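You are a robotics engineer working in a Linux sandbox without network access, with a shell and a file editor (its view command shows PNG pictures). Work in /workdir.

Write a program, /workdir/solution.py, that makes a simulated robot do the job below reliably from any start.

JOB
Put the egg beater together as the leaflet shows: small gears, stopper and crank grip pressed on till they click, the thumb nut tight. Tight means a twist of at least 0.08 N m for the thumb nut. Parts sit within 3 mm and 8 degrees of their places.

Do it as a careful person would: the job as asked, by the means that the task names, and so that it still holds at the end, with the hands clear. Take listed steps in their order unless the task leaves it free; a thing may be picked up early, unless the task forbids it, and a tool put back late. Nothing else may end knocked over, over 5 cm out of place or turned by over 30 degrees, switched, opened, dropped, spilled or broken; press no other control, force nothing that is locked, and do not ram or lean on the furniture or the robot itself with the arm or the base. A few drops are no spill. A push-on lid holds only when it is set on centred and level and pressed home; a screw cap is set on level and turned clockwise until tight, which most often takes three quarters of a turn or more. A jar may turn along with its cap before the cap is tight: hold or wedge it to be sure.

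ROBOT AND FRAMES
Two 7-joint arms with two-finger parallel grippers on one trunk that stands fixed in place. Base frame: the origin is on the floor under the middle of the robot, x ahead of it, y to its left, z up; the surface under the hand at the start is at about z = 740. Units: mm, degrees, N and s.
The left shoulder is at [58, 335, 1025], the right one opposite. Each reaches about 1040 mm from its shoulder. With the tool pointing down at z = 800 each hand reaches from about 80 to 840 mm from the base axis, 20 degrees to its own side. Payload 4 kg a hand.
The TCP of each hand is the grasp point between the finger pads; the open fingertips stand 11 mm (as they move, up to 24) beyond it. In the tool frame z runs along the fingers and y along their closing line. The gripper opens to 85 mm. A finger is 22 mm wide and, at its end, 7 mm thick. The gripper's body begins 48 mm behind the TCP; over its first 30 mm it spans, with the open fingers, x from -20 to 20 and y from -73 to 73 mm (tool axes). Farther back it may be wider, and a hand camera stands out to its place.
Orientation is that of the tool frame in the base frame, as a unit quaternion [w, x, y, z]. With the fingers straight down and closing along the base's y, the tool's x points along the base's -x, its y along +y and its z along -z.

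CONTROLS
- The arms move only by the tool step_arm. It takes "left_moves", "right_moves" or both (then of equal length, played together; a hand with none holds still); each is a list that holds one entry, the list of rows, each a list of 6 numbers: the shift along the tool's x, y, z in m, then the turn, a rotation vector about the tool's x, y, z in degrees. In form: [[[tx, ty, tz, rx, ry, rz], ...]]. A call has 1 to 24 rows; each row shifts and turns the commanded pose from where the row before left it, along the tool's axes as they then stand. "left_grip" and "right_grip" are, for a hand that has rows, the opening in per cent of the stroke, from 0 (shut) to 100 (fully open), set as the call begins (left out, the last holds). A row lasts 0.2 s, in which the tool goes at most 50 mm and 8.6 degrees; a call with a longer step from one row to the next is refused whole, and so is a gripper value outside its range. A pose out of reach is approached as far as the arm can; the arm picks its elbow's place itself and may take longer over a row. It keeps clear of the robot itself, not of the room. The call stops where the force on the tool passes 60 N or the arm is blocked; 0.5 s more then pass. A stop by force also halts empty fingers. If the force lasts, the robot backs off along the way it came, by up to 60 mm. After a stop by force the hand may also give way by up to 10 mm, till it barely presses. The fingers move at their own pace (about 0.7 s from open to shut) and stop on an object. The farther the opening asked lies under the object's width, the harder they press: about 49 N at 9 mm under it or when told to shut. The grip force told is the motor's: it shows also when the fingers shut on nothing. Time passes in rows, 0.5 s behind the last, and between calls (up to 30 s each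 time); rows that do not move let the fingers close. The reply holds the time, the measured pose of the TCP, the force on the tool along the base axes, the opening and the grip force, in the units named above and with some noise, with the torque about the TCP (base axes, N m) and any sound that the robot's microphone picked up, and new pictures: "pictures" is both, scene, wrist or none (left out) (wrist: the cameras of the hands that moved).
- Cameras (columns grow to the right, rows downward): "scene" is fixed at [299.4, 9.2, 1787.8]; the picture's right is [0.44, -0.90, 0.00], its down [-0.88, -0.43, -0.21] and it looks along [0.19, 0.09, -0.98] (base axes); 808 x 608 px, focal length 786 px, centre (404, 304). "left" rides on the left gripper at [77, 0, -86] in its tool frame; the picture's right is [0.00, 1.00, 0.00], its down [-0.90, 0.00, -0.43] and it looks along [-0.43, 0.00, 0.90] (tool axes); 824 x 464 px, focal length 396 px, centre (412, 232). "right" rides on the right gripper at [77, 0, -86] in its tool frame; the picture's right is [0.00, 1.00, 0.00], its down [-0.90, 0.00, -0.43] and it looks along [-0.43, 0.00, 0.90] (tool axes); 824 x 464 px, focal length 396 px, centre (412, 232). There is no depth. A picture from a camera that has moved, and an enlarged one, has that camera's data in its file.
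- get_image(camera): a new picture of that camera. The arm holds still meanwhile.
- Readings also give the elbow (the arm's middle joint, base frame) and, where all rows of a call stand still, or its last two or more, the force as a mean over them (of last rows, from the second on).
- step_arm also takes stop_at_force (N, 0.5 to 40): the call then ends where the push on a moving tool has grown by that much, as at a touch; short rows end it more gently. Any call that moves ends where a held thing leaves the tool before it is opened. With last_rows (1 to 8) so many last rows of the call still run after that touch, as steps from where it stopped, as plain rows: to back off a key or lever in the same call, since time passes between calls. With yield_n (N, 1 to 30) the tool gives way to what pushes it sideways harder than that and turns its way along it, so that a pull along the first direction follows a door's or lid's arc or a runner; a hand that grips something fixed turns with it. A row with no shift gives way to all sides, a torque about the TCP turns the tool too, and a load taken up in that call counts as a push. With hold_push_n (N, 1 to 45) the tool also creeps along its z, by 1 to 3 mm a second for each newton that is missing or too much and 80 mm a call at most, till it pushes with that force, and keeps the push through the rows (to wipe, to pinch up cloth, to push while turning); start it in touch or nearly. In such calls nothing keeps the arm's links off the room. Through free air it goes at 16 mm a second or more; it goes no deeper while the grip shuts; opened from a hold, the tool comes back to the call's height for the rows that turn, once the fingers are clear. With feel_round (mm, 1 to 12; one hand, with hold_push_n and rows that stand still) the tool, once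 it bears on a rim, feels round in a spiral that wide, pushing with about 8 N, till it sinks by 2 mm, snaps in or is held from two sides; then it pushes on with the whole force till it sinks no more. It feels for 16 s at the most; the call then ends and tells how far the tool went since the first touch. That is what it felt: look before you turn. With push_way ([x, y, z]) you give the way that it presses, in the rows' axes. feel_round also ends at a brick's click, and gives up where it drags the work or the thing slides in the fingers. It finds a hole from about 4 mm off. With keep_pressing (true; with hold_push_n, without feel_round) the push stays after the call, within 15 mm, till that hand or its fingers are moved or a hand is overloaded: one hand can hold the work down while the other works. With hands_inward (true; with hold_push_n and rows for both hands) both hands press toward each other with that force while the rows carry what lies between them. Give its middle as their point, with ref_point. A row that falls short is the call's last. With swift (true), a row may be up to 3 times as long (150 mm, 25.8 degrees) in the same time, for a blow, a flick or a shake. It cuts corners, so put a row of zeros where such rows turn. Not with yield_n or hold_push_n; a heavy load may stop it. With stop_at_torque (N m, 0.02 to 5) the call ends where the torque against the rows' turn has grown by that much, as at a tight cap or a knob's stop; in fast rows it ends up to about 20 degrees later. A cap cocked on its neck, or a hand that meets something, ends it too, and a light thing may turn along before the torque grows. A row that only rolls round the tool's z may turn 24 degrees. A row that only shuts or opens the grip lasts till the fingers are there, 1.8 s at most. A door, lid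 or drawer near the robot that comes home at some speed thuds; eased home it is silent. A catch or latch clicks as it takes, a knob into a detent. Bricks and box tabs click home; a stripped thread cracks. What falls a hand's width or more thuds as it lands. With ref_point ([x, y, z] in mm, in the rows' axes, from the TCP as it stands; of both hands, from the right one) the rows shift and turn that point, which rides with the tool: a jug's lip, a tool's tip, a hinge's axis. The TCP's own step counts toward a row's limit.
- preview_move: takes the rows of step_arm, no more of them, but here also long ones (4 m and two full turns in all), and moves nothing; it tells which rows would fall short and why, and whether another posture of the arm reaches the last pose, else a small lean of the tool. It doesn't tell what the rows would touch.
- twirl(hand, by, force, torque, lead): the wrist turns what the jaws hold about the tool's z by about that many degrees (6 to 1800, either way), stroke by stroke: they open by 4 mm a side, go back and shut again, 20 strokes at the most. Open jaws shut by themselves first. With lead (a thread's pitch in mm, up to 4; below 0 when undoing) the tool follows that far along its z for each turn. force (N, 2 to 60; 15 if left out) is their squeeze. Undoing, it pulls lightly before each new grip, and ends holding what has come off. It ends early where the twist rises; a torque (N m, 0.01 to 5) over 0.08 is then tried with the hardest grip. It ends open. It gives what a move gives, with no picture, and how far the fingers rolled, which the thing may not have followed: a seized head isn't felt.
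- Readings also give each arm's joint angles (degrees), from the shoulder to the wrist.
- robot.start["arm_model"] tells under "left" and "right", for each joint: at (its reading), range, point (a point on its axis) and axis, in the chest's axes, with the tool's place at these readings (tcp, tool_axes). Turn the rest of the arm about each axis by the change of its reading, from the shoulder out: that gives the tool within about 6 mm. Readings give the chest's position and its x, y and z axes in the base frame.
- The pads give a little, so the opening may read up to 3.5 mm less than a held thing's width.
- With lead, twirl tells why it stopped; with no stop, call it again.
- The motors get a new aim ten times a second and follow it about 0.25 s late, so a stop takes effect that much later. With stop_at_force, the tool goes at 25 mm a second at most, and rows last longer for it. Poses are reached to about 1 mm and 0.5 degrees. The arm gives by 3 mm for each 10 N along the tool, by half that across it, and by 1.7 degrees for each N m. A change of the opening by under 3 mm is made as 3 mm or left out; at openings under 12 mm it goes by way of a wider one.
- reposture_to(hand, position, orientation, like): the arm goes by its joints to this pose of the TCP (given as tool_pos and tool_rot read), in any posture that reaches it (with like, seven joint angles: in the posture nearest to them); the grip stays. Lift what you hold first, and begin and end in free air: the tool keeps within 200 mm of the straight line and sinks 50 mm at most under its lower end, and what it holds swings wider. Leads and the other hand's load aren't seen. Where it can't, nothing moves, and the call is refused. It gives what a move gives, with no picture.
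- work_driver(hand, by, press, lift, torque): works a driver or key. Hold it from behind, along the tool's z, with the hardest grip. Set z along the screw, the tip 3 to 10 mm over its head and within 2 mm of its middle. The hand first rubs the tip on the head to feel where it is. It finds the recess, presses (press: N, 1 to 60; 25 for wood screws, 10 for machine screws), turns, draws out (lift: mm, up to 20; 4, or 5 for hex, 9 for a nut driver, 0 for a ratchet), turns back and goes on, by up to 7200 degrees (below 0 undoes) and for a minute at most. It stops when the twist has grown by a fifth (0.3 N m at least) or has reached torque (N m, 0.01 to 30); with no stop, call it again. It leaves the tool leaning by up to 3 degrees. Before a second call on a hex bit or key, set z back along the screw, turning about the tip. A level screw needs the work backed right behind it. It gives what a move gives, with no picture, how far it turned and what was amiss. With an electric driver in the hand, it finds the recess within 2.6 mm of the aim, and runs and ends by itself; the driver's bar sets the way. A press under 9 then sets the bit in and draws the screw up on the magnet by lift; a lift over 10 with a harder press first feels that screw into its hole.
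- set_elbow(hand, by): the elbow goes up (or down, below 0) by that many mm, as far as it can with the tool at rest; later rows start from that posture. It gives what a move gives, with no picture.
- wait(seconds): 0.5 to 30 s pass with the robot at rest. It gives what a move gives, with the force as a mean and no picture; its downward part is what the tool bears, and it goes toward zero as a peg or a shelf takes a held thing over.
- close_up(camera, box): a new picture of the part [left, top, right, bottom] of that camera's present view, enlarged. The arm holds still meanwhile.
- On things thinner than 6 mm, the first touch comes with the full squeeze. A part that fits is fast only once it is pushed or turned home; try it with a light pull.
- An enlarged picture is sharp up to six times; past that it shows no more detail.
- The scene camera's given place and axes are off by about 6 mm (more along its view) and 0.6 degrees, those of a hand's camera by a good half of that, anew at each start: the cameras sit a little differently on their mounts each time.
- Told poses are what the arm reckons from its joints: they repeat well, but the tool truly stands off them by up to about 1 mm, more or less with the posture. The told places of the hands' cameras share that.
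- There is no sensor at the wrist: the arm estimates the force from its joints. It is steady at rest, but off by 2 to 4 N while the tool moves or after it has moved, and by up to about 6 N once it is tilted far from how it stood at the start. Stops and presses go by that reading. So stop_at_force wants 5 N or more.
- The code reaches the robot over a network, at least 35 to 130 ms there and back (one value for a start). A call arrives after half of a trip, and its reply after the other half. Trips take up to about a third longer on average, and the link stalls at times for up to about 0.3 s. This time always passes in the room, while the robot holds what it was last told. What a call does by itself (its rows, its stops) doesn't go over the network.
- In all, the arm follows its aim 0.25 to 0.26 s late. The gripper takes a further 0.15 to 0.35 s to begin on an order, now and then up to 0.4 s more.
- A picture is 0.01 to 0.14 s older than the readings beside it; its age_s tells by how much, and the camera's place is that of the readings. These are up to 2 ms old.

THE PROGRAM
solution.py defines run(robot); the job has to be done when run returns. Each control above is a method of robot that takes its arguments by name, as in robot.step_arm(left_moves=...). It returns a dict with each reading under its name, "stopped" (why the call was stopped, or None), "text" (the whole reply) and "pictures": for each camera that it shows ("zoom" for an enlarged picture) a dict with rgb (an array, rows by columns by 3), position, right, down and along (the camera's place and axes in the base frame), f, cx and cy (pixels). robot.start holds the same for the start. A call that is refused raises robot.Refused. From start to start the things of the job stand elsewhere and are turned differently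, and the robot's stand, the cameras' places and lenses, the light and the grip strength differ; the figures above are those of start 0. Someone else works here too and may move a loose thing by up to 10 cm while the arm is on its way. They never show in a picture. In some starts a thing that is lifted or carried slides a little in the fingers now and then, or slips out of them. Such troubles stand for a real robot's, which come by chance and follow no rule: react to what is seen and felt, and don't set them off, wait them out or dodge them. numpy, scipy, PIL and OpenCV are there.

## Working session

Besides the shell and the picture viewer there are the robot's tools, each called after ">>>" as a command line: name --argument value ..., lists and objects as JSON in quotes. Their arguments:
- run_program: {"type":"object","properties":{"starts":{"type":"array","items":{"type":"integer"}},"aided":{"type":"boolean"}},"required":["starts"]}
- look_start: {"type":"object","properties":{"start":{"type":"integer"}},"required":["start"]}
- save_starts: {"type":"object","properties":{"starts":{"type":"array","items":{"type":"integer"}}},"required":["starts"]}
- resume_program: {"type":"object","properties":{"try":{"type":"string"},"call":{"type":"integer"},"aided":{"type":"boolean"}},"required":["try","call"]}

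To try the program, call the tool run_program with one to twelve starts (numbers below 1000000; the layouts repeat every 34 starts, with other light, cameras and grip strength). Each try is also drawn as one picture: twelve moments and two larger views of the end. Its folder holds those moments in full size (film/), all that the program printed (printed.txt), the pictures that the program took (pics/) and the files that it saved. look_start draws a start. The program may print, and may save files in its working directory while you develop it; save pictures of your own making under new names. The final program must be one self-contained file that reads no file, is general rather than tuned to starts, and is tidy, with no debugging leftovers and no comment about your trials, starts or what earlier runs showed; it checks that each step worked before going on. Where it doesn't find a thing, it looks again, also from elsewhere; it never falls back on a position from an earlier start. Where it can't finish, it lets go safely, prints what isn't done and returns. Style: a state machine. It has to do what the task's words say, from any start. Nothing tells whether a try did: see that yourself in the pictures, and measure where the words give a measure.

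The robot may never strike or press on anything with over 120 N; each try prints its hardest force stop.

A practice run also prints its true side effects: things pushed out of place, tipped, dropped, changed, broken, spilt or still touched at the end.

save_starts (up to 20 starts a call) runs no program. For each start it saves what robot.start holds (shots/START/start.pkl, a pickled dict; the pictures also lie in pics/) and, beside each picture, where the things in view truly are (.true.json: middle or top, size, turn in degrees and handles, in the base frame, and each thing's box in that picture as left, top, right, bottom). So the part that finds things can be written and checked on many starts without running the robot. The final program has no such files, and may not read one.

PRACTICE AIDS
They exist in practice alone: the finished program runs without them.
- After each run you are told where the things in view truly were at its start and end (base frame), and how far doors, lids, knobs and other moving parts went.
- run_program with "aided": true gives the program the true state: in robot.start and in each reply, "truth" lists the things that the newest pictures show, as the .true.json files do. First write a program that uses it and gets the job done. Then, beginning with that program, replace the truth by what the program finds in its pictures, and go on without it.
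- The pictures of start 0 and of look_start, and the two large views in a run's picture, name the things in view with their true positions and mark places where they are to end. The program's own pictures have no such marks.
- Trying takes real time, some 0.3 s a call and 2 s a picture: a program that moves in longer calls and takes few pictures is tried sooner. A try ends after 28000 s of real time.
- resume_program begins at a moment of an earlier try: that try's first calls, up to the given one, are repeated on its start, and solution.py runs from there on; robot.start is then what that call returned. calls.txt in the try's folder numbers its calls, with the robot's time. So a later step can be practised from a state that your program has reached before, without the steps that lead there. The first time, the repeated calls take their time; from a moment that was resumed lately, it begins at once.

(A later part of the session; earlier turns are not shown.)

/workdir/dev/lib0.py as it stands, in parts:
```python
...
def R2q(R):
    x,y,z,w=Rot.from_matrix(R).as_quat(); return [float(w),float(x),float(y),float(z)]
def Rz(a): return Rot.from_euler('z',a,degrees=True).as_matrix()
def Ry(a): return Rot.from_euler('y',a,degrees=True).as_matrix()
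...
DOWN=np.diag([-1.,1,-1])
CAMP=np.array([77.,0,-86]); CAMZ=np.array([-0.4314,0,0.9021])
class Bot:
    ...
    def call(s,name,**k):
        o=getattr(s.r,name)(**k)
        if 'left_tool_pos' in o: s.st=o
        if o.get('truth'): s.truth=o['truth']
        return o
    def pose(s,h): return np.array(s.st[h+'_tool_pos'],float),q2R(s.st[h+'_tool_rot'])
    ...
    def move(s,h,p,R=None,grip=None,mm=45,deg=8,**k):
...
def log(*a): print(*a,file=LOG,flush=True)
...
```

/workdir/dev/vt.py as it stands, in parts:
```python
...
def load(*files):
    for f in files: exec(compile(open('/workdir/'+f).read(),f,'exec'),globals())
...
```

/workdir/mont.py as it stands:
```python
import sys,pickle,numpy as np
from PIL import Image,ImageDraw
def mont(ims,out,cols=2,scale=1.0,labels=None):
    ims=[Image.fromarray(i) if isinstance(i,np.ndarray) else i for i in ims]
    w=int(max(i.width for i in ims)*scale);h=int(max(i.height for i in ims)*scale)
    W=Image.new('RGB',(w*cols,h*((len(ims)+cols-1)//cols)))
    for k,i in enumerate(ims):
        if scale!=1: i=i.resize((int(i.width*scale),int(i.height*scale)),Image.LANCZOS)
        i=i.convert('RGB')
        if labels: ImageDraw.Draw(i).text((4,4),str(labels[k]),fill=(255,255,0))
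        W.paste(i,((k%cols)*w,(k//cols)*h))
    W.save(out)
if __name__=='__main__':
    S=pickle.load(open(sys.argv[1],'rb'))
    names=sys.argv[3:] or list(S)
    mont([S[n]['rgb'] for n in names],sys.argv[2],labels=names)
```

```bash
cd /workdir; cat dev/lib0.py dev/shapes0.py dev/vt.py
```

```text
import numpy as np, json, pickle, time
from scipy.spatial.transform import Rotation as Rot
def q2R(q): return Rot.from_quat([q[1],q[2],q[3],q[0]]).as_matrix()
def R2q(R):
    x,y,z,w=Rot.from_matrix(R).as_quat(); return [float(w),float(x),float(y),float(z)]
def Rz(a): return Rot.from_euler('z',a,degrees=True).as_matrix()
def Ry(a): return Rot.from_euler('y',a,degrees=True).as_matrix()
def Rx(a): return Rot.from_euler('x',a,degrees=True).as_matrix()
DOWN=np.diag([-1.,1,-1])
CAMP=np.array([77.,0,-86]); CAMZ=np.array([-0.4314,0,0.9021])
class Bot:
    def __init__(s,robot):
        s.r=robot; s.st=robot.start; s.truth=robot.start.get('truth')
    def call(s,name,**k):
        o=getattr(s.r,name)(**k)
        if 'left_tool_pos' in o: s.st=o
        if o.get('truth'): s.truth=o['truth']
        return o
    def pose(s,h): return np.array(s.st[h+'_tool_pos'],float),q2R(s.st[h+'_tool_rot'])
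    def rows(s,p0,R0,p1,R1,mm=45,deg=8):
        rv=Rot.from_matrix(R0.T@R1).as_rotvec()
        n=max(1,int(np.ceil(max(np.linalg.norm(p1-p0)/mm,np.degrees(np.linalg.norm(rv))/deg))))
        out=[];R=R0
        for i in range(n):
            out.append([float(v) for v in (*(R.T@(p1-p0)/n/1000),*np.degrees(rv/n))]); R=R@Rot.from_rotvec(rv/n).as_matrix()
        return out
    def move(s,h,p,R=None,grip=None,mm=45,deg=8,**k):
        p0,R0=s.pose(h); R=R0 if R is None else R
        rows=s.rows(p0,R0,np.array(p,float),R,mm,deg)
        while rows:
            a={h+'_moves':[rows[:24]]}; rows=rows[24:]
            if grip is not None: a[h+'_grip']=grip
            o=s.call('step_arm',**a,**k)
            if o['stopped']: print('STOP',o['stopped']); break
        return o
    def grip(s,h,g,n=1,**k):
        return s.call('step_arm',**{h+'_moves':[[[0]*6]*n],h+'_grip':g},**k)
    def view(s,h,target,R,d):
        cam=np.array(target,float)-d*(R@CAMZ)
        return s.move(h,cam-R@CAMP,R)
def things(t):
    if isinstance(t,dict): t=t.get('things',t)
    return t
def proj(pic,P):
    d=np.asarray(P,float)-pic['position']
    z=d@pic['along']; return np.stack([pic['cx']+pic['f']*(d@pic['right'])/z,pic['cy']+pic['f']*(d@pic['down'])/z],-1)
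def campic(b,h):
    p,R=b.pose(h); return dict(position=p+R@CAMP,right=R[:,1],along=R@CAMZ,down=np.cross(R@CAMZ,R[:,1]),f=395.7,cx=412,cy=232)
LOG=open('log.txt','w')
def log(*a): print(*a,file=LOG,flush=True)
SAVED={}
def zoom(b,h,P,rad,name):
    c=campic(b,h); u=proj(c,P); r=rad*c['f']/((np.array(P)-c['position'])@c['along'])
    box=[max(0,u[0]-r*1.776),max(0,u[1]-r),min(824,u[0]+r*1.776),min(464,u[1]+r)]
    o=b.call('close_up',camera=h,box=[int(round(v)) for v in box])
    pic=o['pictures']['zoom']; pic['tool']=b.pose(h); pic['box']=box; pic['truth']=o.get('truth'); SAVED[name]=pic
    pickle.dump(SAVED,open('saved.pkl','wb'))
    return pic
# parametric shapes for measuring
def deck_shape(hx=87,hy=60,th=5,hole=21,d=44,fx=69,fy=-40,fr=7.9,boss=12,bz=4,post=7,pz=31.7,ch=1,tr=4,tz=41.7):
    s=Shape(360)
    s.outline(rectangle(hx,hy),0,24); s.outline(rectangle(hx,hy),-th,12); s.block((-hx,-hy,-th),(hx,hy,0))
    for x in (-d,d): s.bore(hole,-th,0,(x,0),40)
    s.bore(fr,-th,0,(fx,fy),20)
    s.lathe([(boss,0),(boss,bz)],count=24,flank=2)
    s.lathe([(post,bz),(post,pz-ch),(post-ch,pz)],count=20,rims=(1,2),flank=8)
    s.lathe([(tr,pz),(tr,tz-1),(tr-1,tz)],count=12,rims=(2,),flank=3)
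    return s
def gear_shape(root=11.85,tip=15.5,rw=3.7,tw=2.3,h=12,bore=4.35):
    s=Shape(30); s.cog(12,root,tip,rw,tw,h); s.bore(bore,0,h,count=32); return s
def wheel_shape(root=27.5,tip=30.8,rw=4,tw=2.4,h=12,bore=7.3,hub=14.5,hz=21,aw=6.5,al=65,az=20,a0=14,px=58,pz=33,pr=4,n=28):
    s=Shape(360); s.cog(int(n),root,tip,rw,tw,h); s.bore(bore,0,hz,count=32,mouths=(1,))
    s.lathe([(hub,h),(hub,hz)],flank=2)
    s.block((10,-aw,a0),(al,aw,az))
    for z in (a0,az):
        for y in (-aw,aw): s.line((15,y,z),(al,y,z),12)
        s.line((al,-aw,z),(al,aw,z),4)
    s.lathe([(pr,az),(pr,pz-1),(pr-1,pz)],at=(px,0),count=16,rims=(1,2),flank=4)
    return s
def collar_shape(r=13,h=7,ch=0.6,bore=7.5):
    s=Shape(); s.lathe([(r-ch,0),(r,ch),(r,h-ch),(r-ch,h)],rims=(1,2,3),flank=3); s.bore(bore,0,h,count=40); return s
def nut_shape(r=15,h=16,ch=2,cr=2):
    s=Shape(); s.lathe([(r,0),(r,h-ch),(r-cr,h)],flank=3); return s
def grip_shape(r0=8.7,z0=0.8,r1=9.5,r2=9.5,z2=15,r3=11.5,z3=32,r4=10,h=34,bore=4.3):
    s=Shape(); s.lathe([(r0,0),(r1,z0),(r2,z2),(r3,z3),(r4,h)],rims=(0,1,3,4),count=32,flank=8); s.bore(bore,0,14,mouths=(0,)); return s
def stopper_shape(r0=6.5,z0=1.5,r1=7.7,zh=6,r=12,z3=17,r4=11,h=18):
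    s=Shape(); s.lathe([(r0,0),(r1,z0),(r1,zh),(r,zh),(r,z3),(r4,h)],rims=(0,1,3,4,5),flank=5); return s
def whisk_shape(r=24,th=4,pr=20,pz=-3.5,cr=18.5,cz=-5,sr=4,sz=16,shaft=2,low=-60):
    s=Shape()
    s.lathe([(cr,cz),(pr,pz),(pr,0),(r,0),(r,th)],rims=(0,1,3,4),count=56,flank=2)
    s.lathe([(sr,th),(sr,sz-1),(sr-1,sz)],count=16,rims=(1,2),flank=5)
    s.lathe([(shaft,low),(shaft,cz)],rims=(),flank=20)
    return s
def stand_shape(hx=80,hy=30,th=6,hole=21,d=40):
    s=Shape(180); s.outline(rectangle(hx,hy),0,24); s.outline(rectangle(hx,hy),-th,8); s.block((-hx,-hy,-th),(hx,hy,0))
    for x in (-d,d): s.bore(hole,-th,0,(x,0),40)
    return s
def rounded(s,hx,hy,c,z):
    for sg in (1,-1):
        s.line((-hx+c,sg*hy,z),(hx-c,sg*hy,z),30); s.line((sg*hx,-hy+c,z),(sg*hx,hy-c,z),20)
def tub_shape(hx=85,hy=55,h=80,c=12,w=2.5,bx=85,by=55,bz=3):
    s=Shape(180); rounded(s,hx,hy,c,h); rounded(s,hx-w,hy-w,c,h); rounded(s,bx,by,c,bz); return s
def rr(s,hx,hy,c,z,n=1.0):
    for sg in (1,-1):
        s.line((-hx+c,sg*hy,z),(hx-c,sg*hy,z),int(30*n)); s.line((sg*hx,-hy+c,z),(sg*hx,hy-c,z),int(20*n))
    a=(np.arange(20)+.5)*np.pi/10; co,si=np.cos(a),np.sin(a)
    s.add_edges(np.c_[np.sign(co)*(hx-c)+c*co,np.sign(si)*(hy-c)+c*si,z+0*a],np.c_[-si,co,0*a])
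def tub_shape(hx=85,hy=55,h=79,c=14,w=2.5,bw=0,bz=1,pw=5,pz=2):
    s=Shape(180); rr(s,hx,hy,c,h); rr(s,hx-w,hy-w,c-w,h); rr(s,hx-bw,hy-bw,c-bw,bz);rr(s,hx-pw,hy-pw,c-pw,pz); return s
# offline helpers
import pickle,sys,inspect,numpy as np
from scipy.optimize import least_squares
np.set_printoptions(precision=2,suppress=True,linewidth=160)
sys.path.insert(0,'/workdir')
from mont import mont
def load(*files):
    for f in files: exec(compile(open('/workdir/'+f).read(),f,'exec'),globals())
def draw(view,items,tol=0.2):
    im=view.rgb.copy()
    for shape,pose in items:
        m=Matches(view,shape,pose,3*tol); h=m.hits(tol)
        for u,ok in zip(view.project(m.points),h): cv2.circle(im,(int(round(u[0]*8)),int(round(u[1]*8))),12,(0,255,0) if ok else (255,0,255),-1,cv2.LINE_AA,3)
    return im
def fitdims(builder,free,poses,views,fixed={},reaches=(1.5,1.,.7,.5,.4,.3,.3),mount=None,verbose=True,prior=0.3):
    """poses: one per view (free) or a single shared pose"""
    par={k:v.default for k,v in inspect.signature(builder).parameters.items()}; par.update(fixed)
    single=not isinstance(poses,list); poses=[poses] if single else list(poses)
    for reach in reaches:
        sh=builder(**par); data=[]
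        for i,v in enumerate(views):
            pose=poses[0 if single else i]; eye=pose.local(v.camera.p)
            P,T,ex=sh.edges(eye); m=Matches(v,sh,pose,reach)
            W=pose.apply(P); idx=np.array([np.argmin(((W-q)**2).sum(1)) for q in m.points],int)
            J=[]
            for k in free:
                p2=dict(par); p2[k]+=0.01; P2=builder(**p2).edges(eye)[0]
                J.append((((P2-P)[idx]@pose.R.T)*m.normals).sum(1)/0.01 if len(P2)==len(P) else np.zeros(len(idx)))
            A=np.zeros((len(idx),6*len(poses))); j=0 if single else i
            A[:,6*j:6*j+6]=motion_rows(m.points,m.normals,pose.p)
            own=-motion_rows(v.told.local(m.points),m.normals@v.told.R,v.told.local(v.camera.p))*(mount is not None)
            data.append((m,np.hstack([np.array(J).T.reshape(len(idx),-1),own,A])))
        A=np.vstack([d[1] for d in data]); off=np.concatenate([d[0].offsets for d in data])
        damp=np.array([prior]*len(free)+[.05]*3+[2e3]*3+[.01,.01,.01,1,1,1]*len(poses)); st=np.zeros(A.shape[1])
        for _ in range(4):
            w=np.concatenate([m.weights(m.offsets-a@st) for m,a in data]); st=np.linalg.solve((A.T*w)@A+np.diag(damp),(A.T*w)@off)
        for k,s in zip(free,st): par[k]+=s
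        n=len(free)
        if mount is not None:
            b=mount.nudged(st[n:n+6]); mount.p,mount.R=b.p,b.R
        poses=[p.nudged(st[n+6+6*i:n+12+6*i]) for i,p in enumerate(poses)]
    if verbose: print(builder.__name__,{k:round(float(par[k]),2) for k in free},'agree',[round(agreement(builder(**par),poses[0 if single else i],[v]),2) for i,v in enumerate(views)])
    return par,(poses[0] if single else poses)
def rv(R): return np.degrees(Rotation.from_matrix(R).as_rotvec())
```

View /workdir/start0/pics/000_scene.png

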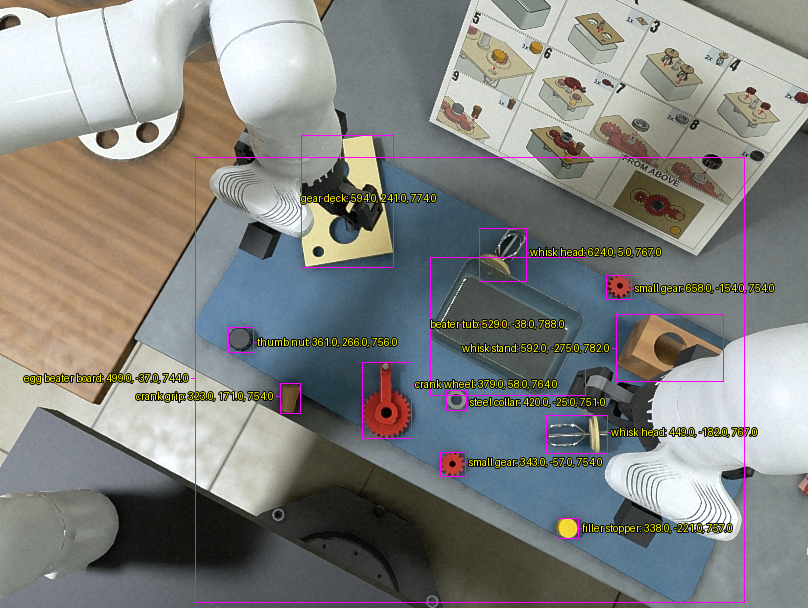

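```bash
cd /workdir; cat solution.py | tail -60; cat shots/0/pics/000_scene.true.json | head -60; cat lay.py; ls runs
```

```text
            out.append([float(v) for v in (*(R.T@(p1-p0)/n/1000),*np.degrees(rv/n))]); R=R@Rot.from_rotvec(rv/n).as_matrix()
        return out
    def move(s,h,p,R=None,grip=None,mm=45,deg=8,**k):
        p0,R0=s.pose(h); R=R0 if R is None else R
        rows=s.rows(p0,R0,np.array(p,float),R,mm,deg)
        while rows:
            a={h+'_moves':[rows[:24]]}; rows=rows[24:]
            if grip is not None: a[h+'_grip']=grip
            o=s.call('step_arm',**a,**k)
            if o['stopped']: print('STOP',o['stopped']); break
        return o
    def grip(s,h,g,n=1,**k):
        return s.call('step_arm',**{h+'_moves':[[[0]*6]*n],h+'_grip':g},**k)
    def view(s,h,target,R,d):
        cam=np.array(target,float)-d*(R@CAMZ)
        return s.move(h,cam-R@CAMP,R)
def things(t):
    if isinstance(t,dict): t=t.get('things',t)
    return t
def proj(pic,P):
    d=np.asarray(P,float)-pic['position']
    z=d@pic['along']; return np.stack([pic['cx']+pic['f']*(d@pic['right'])/z,pic['cy']+pic['f']*(d@pic['down'])/z],-1)
def campic(b,h):
    p,R=b.pose(h); return dict(position=p+R@CAMP,right=R[:,1],along=R@CAMZ,down=np.cross(R@CAMZ,R[:,1]),f=395.7,cx=412,cy=232)
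LOG=open('log.txt','w')
def log(*a): print(*a,file=LOG,flush=True)
SAVED={}
def zoom(b,h,P,rad,name):
    c=campic(b,h); u=proj(c,P); r=rad*c['f']/((np.array(P)-c['position'])@c['along'])
    box=[max(0,u[0]-r*1.776),max(0,u[1]-r),min(824,u[0]+r*1.776),min(464,u[1]+r)]
    o=b.call('close_up',camera=h,box=[int(round(v)) for v in box])
    pic=o['pictures']['zoom']; pic['tool']=b.pose(h); pic['box']=box; pic['truth']=o.get('truth'); SAVED[name]=pic
    pickle.dump(SAVED,open('saved.pkl','wb'))
    return pic
def run(robot):
    b=Bot(robot)
    # start 3
    P=dict(deck=([615,192,765],75),wheel=([469,234,764],55),grip=([508,36,758],28),col=([372,82,751],24),
           nut=([351,-145,756],26),wh=([475,-259,767],52),gear=([494,-387,754],24),stand=([608,-328,817],70),tub=([540,-92,800],110))
    b.move('right',[400,-450,1050],DOWN)
    for h,names in (('left',['deck','wheel','grip','col']),('right',['stand','gear','wh','nut','tub'])):
        sg=1 if h=='left' else -1
        for n in names:
            p,r=P[n]
            views=[(0,0,230),(70,0,230),(140,0,230),(70,25,230),(0,30,230)]
            if n in('deck','stand'): views=[(0,0,260),(0,0,200),(50,0,260),(100,0,260),(160,0,260),(100,25,260),(50,25,260),(0,30,260),(-40,30,260),(0,-10,300)]
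            if n=='tub': views=[(0,0,330),(70,0,330),(140,0,330),(70,20,330),(0,20,330)]
            for k,(yaw,tilt,d) in enumerate(views):
                R=Rz(sg*yaw)@Ry(-tilt)@DOWN
                o=b.view(h,p,R,d); b.call('wait',seconds=0.5); log(n,k,o['text'])
                pic=zoom(b,h,p,r,f'{n}{k}'); pic['hand']=h; pic['joints']=b.st[h+'_joint angles']
            p0,_=b.pose(h); b.move(h,[p0[0],p0[1],950],DOWN)
        b.move(h,[400,450*sg,1050],DOWN)
    # the right gripper as the left camera sees it
    b.move('right',[450,-100,950],DOWN)
    b.view('left',[450,-100,1020],Rz(-90)@Ry(-60)@DOWN,400)
    for g,yaw in ((100,0),(100,-90),(40,-90),(0,-90),(0,0)):
        b.move('right',[450,-100,950],Rz(yaw)@DOWN,grip=g); b.call('wait',seconds=1)
        pic=zoom(b,'left',[450,-100,1040],140,f'hand{g}_{yaw}'); pic['other']=b.pose('right'); pic['gap']=b.st['right_finger_gap']
    pickle.dump(SAVED,open('saved.pkl','wb'))
{"time_s": 0.0, "things": [{"name": "beater tub", "centre": [529.0, -38.0, 788.0], "size": [170.0, 110.0, 80.0], "yaw": -92.0, "tilt": 0, "foot_top_z": [748.0, 828.0], "box": [430, 257, 585, 395]}, {"name": "gear deck", "centre": [594.0, 241.0, 774.0], "size": [174.0, 120.0, 53.0], "yaw": -143.0, "tilt": 0, "foot_top_z": [748.0, 800.0], "box": [301, 135, 393, 267]}, {"name": "whisk head", "centre": [624.0, 5.0, 767.0], "size": [48.0, 48.0, 78.0], "yaw": -88.0, "tilt": 79, "foot_top_z": [727.0, 808.0], "box": [479, 228, 526, 281]}, {"name": "whisk head", "centre": [449.0, -182.0, 767.0], "size": [48.0, 48.0, 78.0], "yaw": 39.0, "tilt": 79, "foot_top_z": [727.0, 808.0], "box": [546, 415, 607, 453]}, {"name": "crank wheel", "centre": [379.0, 58.0, 764.0], "size": [95.0, 59.0, 33.0], "yaw": 28.0, "tilt": 0, "foot_top_z": [748.0, 781.0], "box": [362, 362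, 411, 438]}, {"name": "steel collar", "centre": [420.0, -25.0, 751.0], "size": [26.0, 26.0, 7.0], "yaw": 99.0, "tilt": 0, "foot_top_z": [748.0, 755.0], "box": [446, 390, 466, 410]}, {"name": "small gear", "centre": [658.0, -154.0, 754.0], "size": [27.0, 27.0, 12.0], "yaw": -179.0, "tilt": 0, "foot_top_z": [748.0, 760.0], "box": [606, 275, 631, 299]}, {"name": "small gear", "centre": [343.0, -57.0, 754.0], "size": [27.0, 27.0, 12.0], "yaw": 85.0, "tilt": 0, "foot_top_z": [748.0, 760.0], "box": [440, 452, 465, 476]}, {"name": "thumb nut", "centre": [361.0, 266.0, 756.0], "size": [30.0, 30.0, 16.0], "yaw": 154.0, "tilt": 0, "foot_top_z": [748.0, 764.0], "box": [228, 327, 253, 352]}, {"name": "crank grip", "centre": [323.0, 171.0, 754.0], "size": [23.0, 23.0, 34.0], "yaw": 139.0, "tilt": 69, "foot_top_z": [734.0, 775.0], "box": [280, 383, 300, 413]}, {"name": "filler stopper", "centre": [338.0, -221.0, 757.0], "size": [24.0, 24.0, 18.0], "yaw": -103.0, "tilt": 0, "foot_top_z": [748.0, 766.0], "box": [557, 518, 578, 538]}, {"name": "egg beater board", "centre": [499.0, -37.0, 744.0], "size": [735.0, 340.0, 8.0], "yaw": -92.0, "tilt": 0, "foot_top_z": [740.0, 748.0], "box": [195, 157, 744, 602]}, {"name": "whisk stand", "centre": [592.0, -275.0, 782.0], "size": [160.0, 68.0, 69.0], "yaw": -92.0, "tilt": 0, "foot_top_z": [748.0, 817.0], "box": [616, 314, 723, 381]}]}import json,pickle,collections
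short={'beater tub':'tub','gear deck':'deck','whisk head':'wh','crank wheel':'wheel','steel collar':'col','small gear':'gear','thumb nut':'nut','crank grip':'grip','filler stopper':'stop','egg beater board':'board','whisk stand':'stand'}
others=collections.defaultdict(list)
for s in range(34):
    T={}
    for c in ['scene','left','right']:
        t=json.load(open(f'shots/{s}/pics/000_{c}.true.json'))
        for x in t['things']:
            T[(x['name'],tuple(x.get('centre',x.get('top',[0,0,0]))))]=x
    st=pickle.load(open(f'shots/{s}/start.pkl','rb'))
    print(s,len(T),st['left_tool_pos'],st['right_tool_pos'], st['chest position'], st['pictures']['scene']['position'])
    print('   ',' | '.join(f"{short[k[0]]} {int(k[1][0])},{int(k[1][1])},{int(k[1][2])} y{int(x.get('yaw',0))}"+(f" t{x.get('tilt')}" if x.get('tilt') else '') for k,x in sorted(T.items()) if k[0] in short))
    for k,x in T.items():
        others[k[0]].append(x)
for k,v in others.items():
    print(k,len(v),set(tuple(x.get('size',[])) for x in v), v[0])
003_start0
004_start4
005_start10
005_start16
005_start30
005_start31
005_start4
005_start5
006_start8
007_start3
```

```bash
cd /workdir; cat dev/e3.py; cat dev/e2.py; python3 -c "
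import json
for c in ['scene','left','right']:
    t=json.load(open(f'shots/3/pics/000_{c}.true.json'))
    for x in t['things']: print(c,x)
" | cut -c1-200 | head -30; python3 -c "
import pickle
s=pickle.load(open('shots/3/start.pkl','rb')); print(s['arm_model']); print(s['text'])"
```

```text
def run(robot):
    b=Bot(robot)
    # start 3
    P=dict(deck=([615,192,765],75),wheel=([469,234,764],55),grip=([508,36,758],28),col=([372,82,751],24),
           nut=([351,-145,756],26),wh=([475,-259,767],52),gear=([494,-387,754],24),stand=([608,-328,817],70),tub=([540,-92,800],110))
    b.move('right',[400,-450,1050],DOWN)
    for h,names in (('left',['deck','wheel','grip','col']),('right',['stand','gear','wh','nut','tub'])):
        sg=1 if h=='left' else -1
        for n in names:
            p,r=P[n]
            views=[(0,0,230),(70,0,230),(140,0,230),(70,25,230),(0,30,230)]
            if n in('deck','stand'): views=[(0,0,260),(0,0,200),(50,0,260),(100,0,260),(160,0,260),(100,25,260),(50,25,260),(0,30,260),(-40,30,260),(0,-10,300)]
            if n=='tub': views=[(0,0,330),(70,0,330),(140,0,330),(70,20,330),(0,20,330)]
            for k,(yaw,tilt,d) in enumerate(views):
                R=Rz(sg*yaw)@Ry(-tilt)@DOWN
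                o=b.view(h,p,R,d); b.call('wait',seconds=0.5); log(n,k,o['text'])
                pic=zoom(b,h,p,r,f'{n}{k}'); pic['hand']=h; pic['joints']=b.st[h+'_joint angles']
            p0,_=b.pose(h); b.move(h,[p0[0],p0[1],950],DOWN)
        b.move(h,[400,450*sg,1050],DOWN)
    # the right gripper as the left camera sees it
    b.move('right',[450,-100,950],DOWN)
    b.view('left',[450,-100,1020],Rz(-90)@Ry(-60)@DOWN,400)
    for g,yaw in ((100,0),(100,-90),(40,-90),(0,-90),(0,0)):
        b.move('right',[450,-100,950],Rz(yaw)@DOWN,grip=g); b.call('wait',seconds=1)
        pic=zoom(b,'left',[450,-100,1040],140,f'hand{g}_{yaw}'); pic['other']=b.pose('right'); pic['gap']=b.st['right_finger_gap']
    pickle.dump(SAVED,open('saved.pkl','wb'))
def run(robot):
    b=Bot(robot)
    P=dict(grip=([575,-69,758],25),stop=([541,-128,757],20),gear=([352,-228,754],20),nut=([665,-16,756],22),wh=([465,-179,767],48),wheel=([392,311,764],52),col=([473,167,751],20),deck=([601,375,774],60),tub=([606,165,788],100),stand=([609,-187,782],70))
    b.move('left',[400,400,1050],DOWN)
    for h,names in (('right',['grip','stop','gear','nut','wh','stand']),('left',['wheel','col','deck','tub'])):
        for n in names:
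            p,r=P[n]
            for k,(tilt,d) in enumerate(((-25.5,220),(40,230))):
                R=Ry(-tilt)@DOWN
                if n in('tub','stand'): d+=60
                if n=='gear' and k: R=Rz(60)@R
                if n=='wh' and k: R=Rz(-24)@R
                if n=='grip' and k: R=Rz(0)@R
                o=b.view(h,p,R,d); log(n,k,o['text'])
                zoom(b,h,p,r,f'{n}{k}')
            p0,_=b.pose(h); b.move(h,[p0[0],p0[1],1000],DOWN)
        b.move(h,[400,-400 if h=='right' else 400,1050],DOWN)
scene {'name': 'beater tub', 'centre': [540.0, -92.0, 788.0], 'size': [170.0, 110.0, 80.0], 'yaw': -90.0, 'tilt': 0, 'foot_top_z': [748.0, 828.0], 'box': [382, 200, 507, 311]}
scene {'name': 'gear deck', 'centre': [615.0, 192.0, 774.0], 'size': [174.0, 120.0, 53.0], 'yaw': -81.0, 'tilt': 0, 'foot_top_z': [748.0, 800.0], 'box': [249, 135, 365, 209]}
scene {'name': 'whisk head', 'centre': [475.0, -259.0, 767.0], 'size': [48.0, 48.0, 78.0], 'yaw': 80.0, 'tilt': 79, 'foot_top_z': [727.0, 808.0], 'box': [506, 314, 550, 358]}
scene {'name': 'whisk head', 'centre': [354.0, -224.0, 767.0], 'size': [48.0, 48.0, 78.0], 'yaw': -174.0, 'tilt': 79, 'foot_top_z': [727.0, 808.0], 'box': [453, 376, 502, 417]}
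scene {'name': 'crank wheel', 'centre': [469.0, 234.0, 764.0], 'size': [95.0, 59.0, 33.0], 'yaw': 16.0, 'tilt': 0, 'foot_top_z': [748.0, 781.0], 'box': [223, 200, 263, 257]}
scene {'name': 'steel collar', 'centre': [372.0, 82.0, 751.0], 'size': [26.0, 26.0, 7.0], 'yaw': 147.0, 'tilt': 0, 'foot_top_z': [748.0, 755.0], 'box': [293, 306, 310, 323]}
scene {'name': 'small gear', 'centre': [636.0, -53.0, 754.0], 'size': [27.0, 27.0, 12.0], 'yaw': -49.0, 'tilt': 0, 'foot_top_z': [748.0, 760.0], 'box': [433, 198, 452, 218]}
scene {'name': 'small gear', 'centre': [494.0, -387.0, 754.0], 'size': [27.0, 27.0, 12.0], 'yaw': 97.0, 'tilt': 0, 'foot_top_z': [748.0, 760.0], 'box': [596, 350, 618, 371]}
scene {'name': 'thumb nut', 'centre': [351.0, -145.0, 756.0], 'size': [30.0, 30.0, 16.0], 'yaw': 98.0, 'tilt': 0, 'foot_top_z': [748.0, 764.0], 'box': [417, 371, 438, 392]}
scene {'name': 'crank grip', 'centre': [508.0, 36.0, 758.0], 'size': [23.0, 23.0, 34.0], 'yaw': 74.0, 'tilt': 86, 'foot_top_z': [741.0, 775.0], 'box': [352, 240, 374, 262]}
scene {'name': 'filler stopper', 'centre': [636.0, -118.0, 757.0], 'size': [24.0, 24.0, 18.0], 'yaw': -156.0, 'tilt': 0, 'foot_top_z': [748.0, 766.0], 'box': [471, 213, 486, 229]}
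scene {'name': 'whisk stand', 'centre': [608.0, -328.0, 782.0], 'size': [160.0, 68.0, 69.0], 'yaw': -90.0, 'tilt': 0, 'foot_top_z': [748.0, 817.0], 'box': [539, 233, 589, 293]}
scene {'name': 'egg beater board', 'centre': [510.0, -92.0, 744.0], 'size': [735.0, 340.0, 8.0], 'yaw': -90.0, 'tilt': 0, 'foot_top_z': [740.0, 748.0], 'box': [191, 133, 679, 471]}
scene {'name': 'red napkin', 'centre': [556.0, -572.0, 756.0], 'corners': [[453.0, -601.0, 756.0], [666.0, -662.0, 741.0], [688.0, -577.0, 765.0], [524.0, -473.0, 743.0]], 'top_z': 809.0, 'own_corners
scene {'name': 'egg beater leaflet', 'centre': [811.0, -31.0, 873.0], 'size': [420.0, 193.0, 265.0], 'yaw': -90.0, 'tilt': 0, 'foot_top_z': [740.0, 1005.0], 'box': [339, 0, 642, 211]}
left {'name': 'beater tub', 'centre': [540.0, -92.0, 788.0], 'size': [170.0, 110.0, 80.0], 'yaw': -90.0, 'tilt': 0, 'foot_top_z': [748.0, 828.0], 'box': [110, 168, 329, 299]}
left {'name': 'gear deck', 'centre': [615.0, 192.0, 774.0], 'size': [174.0, 120.0, 53.0], 'yaw': -81.0, 'tilt': 0, 'foot_top_z': [748.0, 800.0], 'box': [422, 219, 582, 329]}
left {'name': 'whisk head', 'centre': [475.0, -259.0, 767.0], 'size': [48.0, 48.0, 78.0], 'yaw': 80.0, 'tilt': 79, 'foot_top_z': [727.0, 808.0], 'box': [24, 123, 90, 201]}
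left {'name': 'whisk head', 'centre': [354.0, -224.0, 767.0], 'size': [48.0, 48.0, 78.0], 'yaw': -174.0, 'tilt': 79, 'foot_top_z': [727.0, 808.0], 'box': [0, 0, 102, 57]}
left {'name': 'crank wheel', 'centre': [469.0, 234.0, 764.0], 'size': [95.0, 59.0, 33.0], 'yaw': 16.0, 'tilt': 0, 'foot_top_z': [748.0, 781.0], 'box': [523, 102, 591, 202]}
left {'name': 'steel collar', 'centre': [372.0, 82.0, 751.0], 'size': [26.0, 26.0, 7.0], 'yaw': 147.0, 'tilt': 0, 'foot_top_z': [748.0, 755.0], 'box': [394, 31, 422, 63]}
left {'name': 'small gear', 'centre': [636.0, -53.0, 754.0], 'size': [27.0, 27.0, 12.0], 'yaw': -49.0, 'tilt': 0, 'foot_top_z': [748.0, 760.0], 'box': [280, 279, 309, 306]}
left {'name': 'small gear', 'centre': [494.0, -387.0, 754.0], 'size': [27.0, 27.0, 12.0], 'yaw': 97.0, 'tilt': 0, 'foot_top_z': [748.0, 760.0]}
left {'name': 'thumb nut', 'centre': [351.0, -145.0, 756.0], 'size': [30.0, 30.0, 16.0], 'yaw': 98.0, 'tilt': 0, 'foot_top_z': [748.0, 764.0], 'box': [127, 0, 171, 41]}
left {'name': 'crank grip', 'centre': [508.0, 36.0, 758.0], 'size': [23.0, 23.0, 34.0], 'yaw': 74.0, 'tilt': 86, 'foot_top_z': [741.0, 775.0], 'box': [349, 173, 378, 210]}
left {'name': 'filler stopper', 'centre': [636.0, -118.0, 757.0], 'size': [24.0, 24.0, 18.0], 'yaw': -156.0, 'tilt': 0, 'foot_top_z': [748.0, 766.0], 'box': [226, 283, 251, 306]}
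left {'name': 'whisk stand', 'centre': [608.0, -328.0, 782.0], 'size': [160.0, 68.0, 69.0], 'yaw': -90.0, 'tilt': 0, 'foot_top_z': [748.0, 817.0], 'box': [0, 244, 134, 328]}
left {'name': 'egg beater board', 'centre': [510.0, -92.0, 744.0], 'size': [735.0, 340.0, 8.0], 'yaw': -90.0, 'tilt': 0, 'foot_top_z': [740.0, 748.0], 'box': [0, 5, 621, 319]}
left {'name': 'red napkin', 'centre': [556.0, -572.0, 756.0], 'corners': [[453.0, -601.0, 756.0], [666.0, -662.0, 741.0], [688.0, -577.0, 765.0], [524.0, -473.0, 743.0]], 'top_z': 809.0, 'own_corners'
left {'name': 'egg beater leaflet', 'centre': [811.0, -31.0, 873.0], 'size': [420.0, 193.0, 265.0], 'yaw': -90.0, 'tilt': 0, 'foot_top_z': [740.0, 1005.0], 'box': [130, 337, 497, 464]}
{'left': {'at': [18.34, 22.79, -20.84, 77.62, 8.0, 81.05, 141.05], 'range': [[-175.0, 175.0], [-126.0, 126.0], [-175.0, 175.0], [2.0, 145.0], [-175.0, 175.0], [-117.0, 117.0], [-175.0, 175.0]], 'point': [[60.0, 330.0, -128.4], [61.7, 335.1, 0.0], [141.0, 315.5, 194.0], [214.5, 284.9, 388.8], [370.8, 150.5, 357.2], [452.1, 84.6, 340.7], [452.0, 84.5, 173.2]], 'axis': [[0.0, 0.0, -1.0], [0.3146, 0.9492, 0.0], [0.3676, -0.1218, 0.922], [0.6053, 0.784, -0.1378], [0.7684, -0.6207, -0.1558], [0.6283, 0.778, -0.0003], [-0.0003, -0.0001, -1.0]], 'slides': [False, False, False, False, False, False, False], 'tcp': [451.9, 84.5, 31.2], 'tool_axes': [[-1.0, -0.0005, 0.0003], [-0.0005, 1.0, -0.0001], [-0.0003, -0.0001, -1.0]]}, 'right': {'at': [-44.8, 38.13, -86.8, 91.88, 38.15, 86.53, 136.15], 'range': [[-175.0, 175.0], [-126.0, 126.0], [-175.0, 175.0], [2.0, 145.0], [-175.0, 175.0], [-117.0, 117.0], [-175.0, 175.0]], 'point': [[60.0, -330.0, -128.4], [56.2, -333.8, 0.0], [143.9, -429.9, 165.5], [232.7, -517.6, 334.9], [379.5, -369.7, 326.3], [455.7, -296.4, 319.9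], [455.6, -296.2, 152.5]], 'axis': [[0.0, 0.0, 1.0], [0.7047, 0.7095, 0.0], [-0.4381, 0.4351, -0.7866], [-0.518, 0.5931, 0.6165], [-0.72, -0.6914, 0.0602], [-0.6926, 0.7213, -0.0003], [-0.0004, -0.0001, 1.0]], 'slides': [False, False, False, False, False, False, False], 'tcp': [455.7, -296.2, 10.4], 'tool_axes': [[-1.0, 0.0001, -0.0004], [0.0001, 1.0, 0.0001], [0.0004, 0.0001, -1.0]]}}
time: 0.0
left_tool_pos: [452.0, 84.6, 1055.9]
left_tool_rot: [0.0, 0.0, 1.0, 0.0]
left_contact_force: [0.0, 0.0, 0.0]
left_moment: [0.0, 0.0, 0.0]
left_finger_gap: 85.2
left_grasp_force: 0.0
left_joint angles: [18.3, 22.8, -20.8, 77.6, 8.0, 81.0, 141.0]
left_elbow: [214.1, 285.1, 1413.9]
right_tool_pos: [455.9, -296.1, 1035.3]
right_tool_rot: [0.0, 0.0, 1.0, 0.0]
right_contact_force: [0.0, 0.0, 0.0]
right_moment: [0.0, 0.0, 0.0]
right_finger_gap: 85.2
right_grasp_force: 0.1
right_joint angles: [-44.8, 38.1, -86.8, 91.9, 38.2, 86.5, 136.2]
right_elbow: [232.9, -517.9, 1359.9]
chest position: [0.0, 0.0, 1025.0]
chest axes: [[1.0, 0.0004, 0.0], [-0.0004, 1.0, 0.0], [0.0, 0.0, 1.0]]
```

View /workdir/shots/3/pics/000_scene.png

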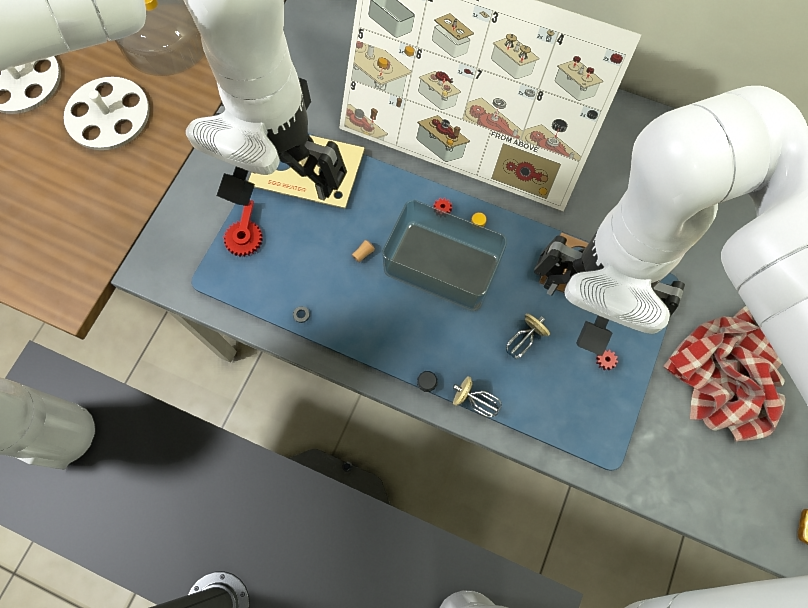

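```bash
cd /workdir; cat > dev/e4.py <<'EOF'
def station(x,y,lean,z=1160):
    R=Ry(-lean)@Rz(180)@DOWN
    return np.array([x,y,z])-R@CAMP,R
def run(robot):
    t0=time.time()
    b=Bot(robot); out=[]
    for h,sg in (('left',1),('right',-1)):
        p,R=b.pose(h)
        b.move(h,[400,sg*450,1060],Rz(sg*90)@DOWN)
        log(h,b.st[h+'_joint angles'])
    for h,sg in (('left',1),('right',-1)):
        for x,y,lean in ((560,400,25),(740,170,25),(540,0,25),(380,190,15)):
            p,R=station(x,sg*y,lean)
            o=b.move(h,p,R)
            log(o['text'])
            pic=b.call('get_image',camera=h)['pictures'][h]
            pic['tool']=b.pose(h); pic['hand']=h; pic['gap']=b.st[h+'_finger_gap']; pic['truth']=b.truth; out.append(pic)
        b.move(h,[400,sg*450,1060],Rz(sg*90)@DOWN)
        log(h,b.st[h+'_joint angles'])
    pickle.dump(out,open('survey.pkl','wb'))
    log('real',time.time()-t0)
    if PREVIEW:
        for rows in ([[0,0,0.1,0,0,0]],[[0,0,0.1,0,0,0],[0,0,0,0,0,170],[0,0,0,0,0,170]],[[0,0,0.1,0,0,0],[0,0,0,0,0,-170],[0,0.6,0,0,0,0],[0,-0.6,0,0,0,0]],[[0,0,0.1,0,0,0],[0,-0.6,0,0,0,0],[0,0.6,0,0,0,0]],[[0,0,0,60,0,0],[0,0,0,-120,0,0],[0,0,0,60,0,0]],[[-0.85,0,0,0,0,0]],[[0.85,0,0,0,0,0]]):
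            t=time.time(); o=robot.preview_move(left_moves=[rows]); log(rows,{k:v for k,v in o.items() if k!='pictures'},time.time()-t)
        o=robot.reposture_to(hand='left',position=[400,450,1060],orientation=R2q(Rz(90)@DOWN),like=[0,20,0,80,0,80,80]); log(o['text'])
        o=robot.reposture_to(hand='right',position=[400,-450,1060],orientation=R2q(Rz(-90)@DOWN),like=[0,20,0,80,0,80,80]); log(o['text'])
PREVIEW=True
EOF
cat dev/lib0.py dev/e4.py > solution.py; python3 - <<'EOF'
import pickle,numpy as np
z=[]
for s in range(34):
    st=pickle.load(open(f'/workdir/shots/{s}/start.pkl','rb')); z.append(st['left_tool_pos']+st['right_tool_pos']+st['left_joint angles']+st['right_joint angles']+st['chest position'])
z=np.array(z);np.set_printoptions(precision=0,suppress=True,linewidth=200);print(z.min(0));print(z.max(0))
EOF
```

```text
[ 376.   -4. 1005.  409. -498. 1008.  -38.    6.  -70.   38.    2.   76.  134.  -54.  -36.  -93.   75.  -36.   73. -156.   -0.   -0. 1025.]
[ 544.  284. 1112.  546. -116. 1106.   40.   42.   -5.   93.   35.  100.  161.  113.   39.   75.   94.   39.   96.  150.    0.    0. 1025.]
```

>>> run_program --starts '[3]' --aided true

```text
start 3: the program ran to its end; ended at 42 s after 29 calls; force stops 0; side effects: none; picture: runs/010_start3/film.png
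truly, at the start (base frame, mm): beater tub middle [540.0, -92.0, 788.0], turned -90.0 degrees; gear deck middle [615.0, 192.0, 774.0], turned -81.0 degrees; whisk head middle [475.0, -259.0, 767.0], turned 80.0 degrees; whisk head middle [354.0, -224.0, 767.0], turned -174.0 degrees; crank wheel middle [469.0, 234.0, 764.0], turned 16.0 degrees; steel collar middle [372.0, 82.0, 751.0], turned 147.0 degrees; small gear middle [636.0, -53.0, 754.0], turned -49.0 degrees; small gear middle [494.0, -387.0, 754.0], turned 97.0 degrees; thumb nut middle [351.0, -145.0, 756.0], turned 98.0 degrees; crank grip middle [508.0, 36.0, 758.0], turned 74.0 degrees; filler stopper middle [636.0, -118.0, 757.0], turned -156.0 degrees; whisk stand middle [608.0, -328.0, 782.0], turned -90.0 degrees; egg beater board middle [510.0, -92.0, 744.0], turned -90.0 degrees; red napkin middle [556.0, -572.0, 756.0], its own corners [[517.0, -600.0, 741.0], [461.0, -535.0, 741.0], [537.0, -476.0, 750.0], [666.0, -662.0, 741.0]], 27% lying open; egg beater leaflet middle [811.0, -31.0, 873.0], turned -90.0 degrees
truly, at the end (base frame, mm): beater tub middle [540.0, -92.0, 788.0], turned -90.0 degrees; gear deck middle [615.0, 192.0, 774.0], turned -81.0 degrees; whisk head middle [475.0, -259.0, 767.0], turned 80.0 degrees; whisk head middle [354.0, -224.0, 767.0], turned -174.0 degrees; crank wheel middle [469.0, 234.0, 764.0], turned 16.0 degrees; steel collar middle [372.0, 82.0, 751.0], turned 147.0 degrees; small gear middle [636.0, -53.0, 754.0], turned -49.0 degrees; small gear middle [494.0, -387.0, 754.0], turned 97.0 degrees; thumb nut middle [351.0, -145.0, 756.0], turned 98.0 degrees; crank grip middle [508.0, 36.0, 758.0], turned 74.0 degrees; filler stopper middle [636.0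, -118.0, 757.0], turned -156.0 degrees; red napkin middle [556.0, -572.0, 756.0], its own corners [[517.0, -600.0, 741.0], [461.0, -535.0, 741.0], [537.0, -476.0, 750.0], [666.0, -662.0, 741.0]], 27% lying open; whisk stand middle [608.0, -328.0, 782.0], turned -90.0 degrees; egg carrier middle [575.0, 575.0, 770.0], turned -90.0 degrees; egg bread half middle [380.0, -765.0, 748.0], turned -86.0 degrees; egg bread half middle [468.0, -765.0, 748.0], turned -93.0 degrees
```

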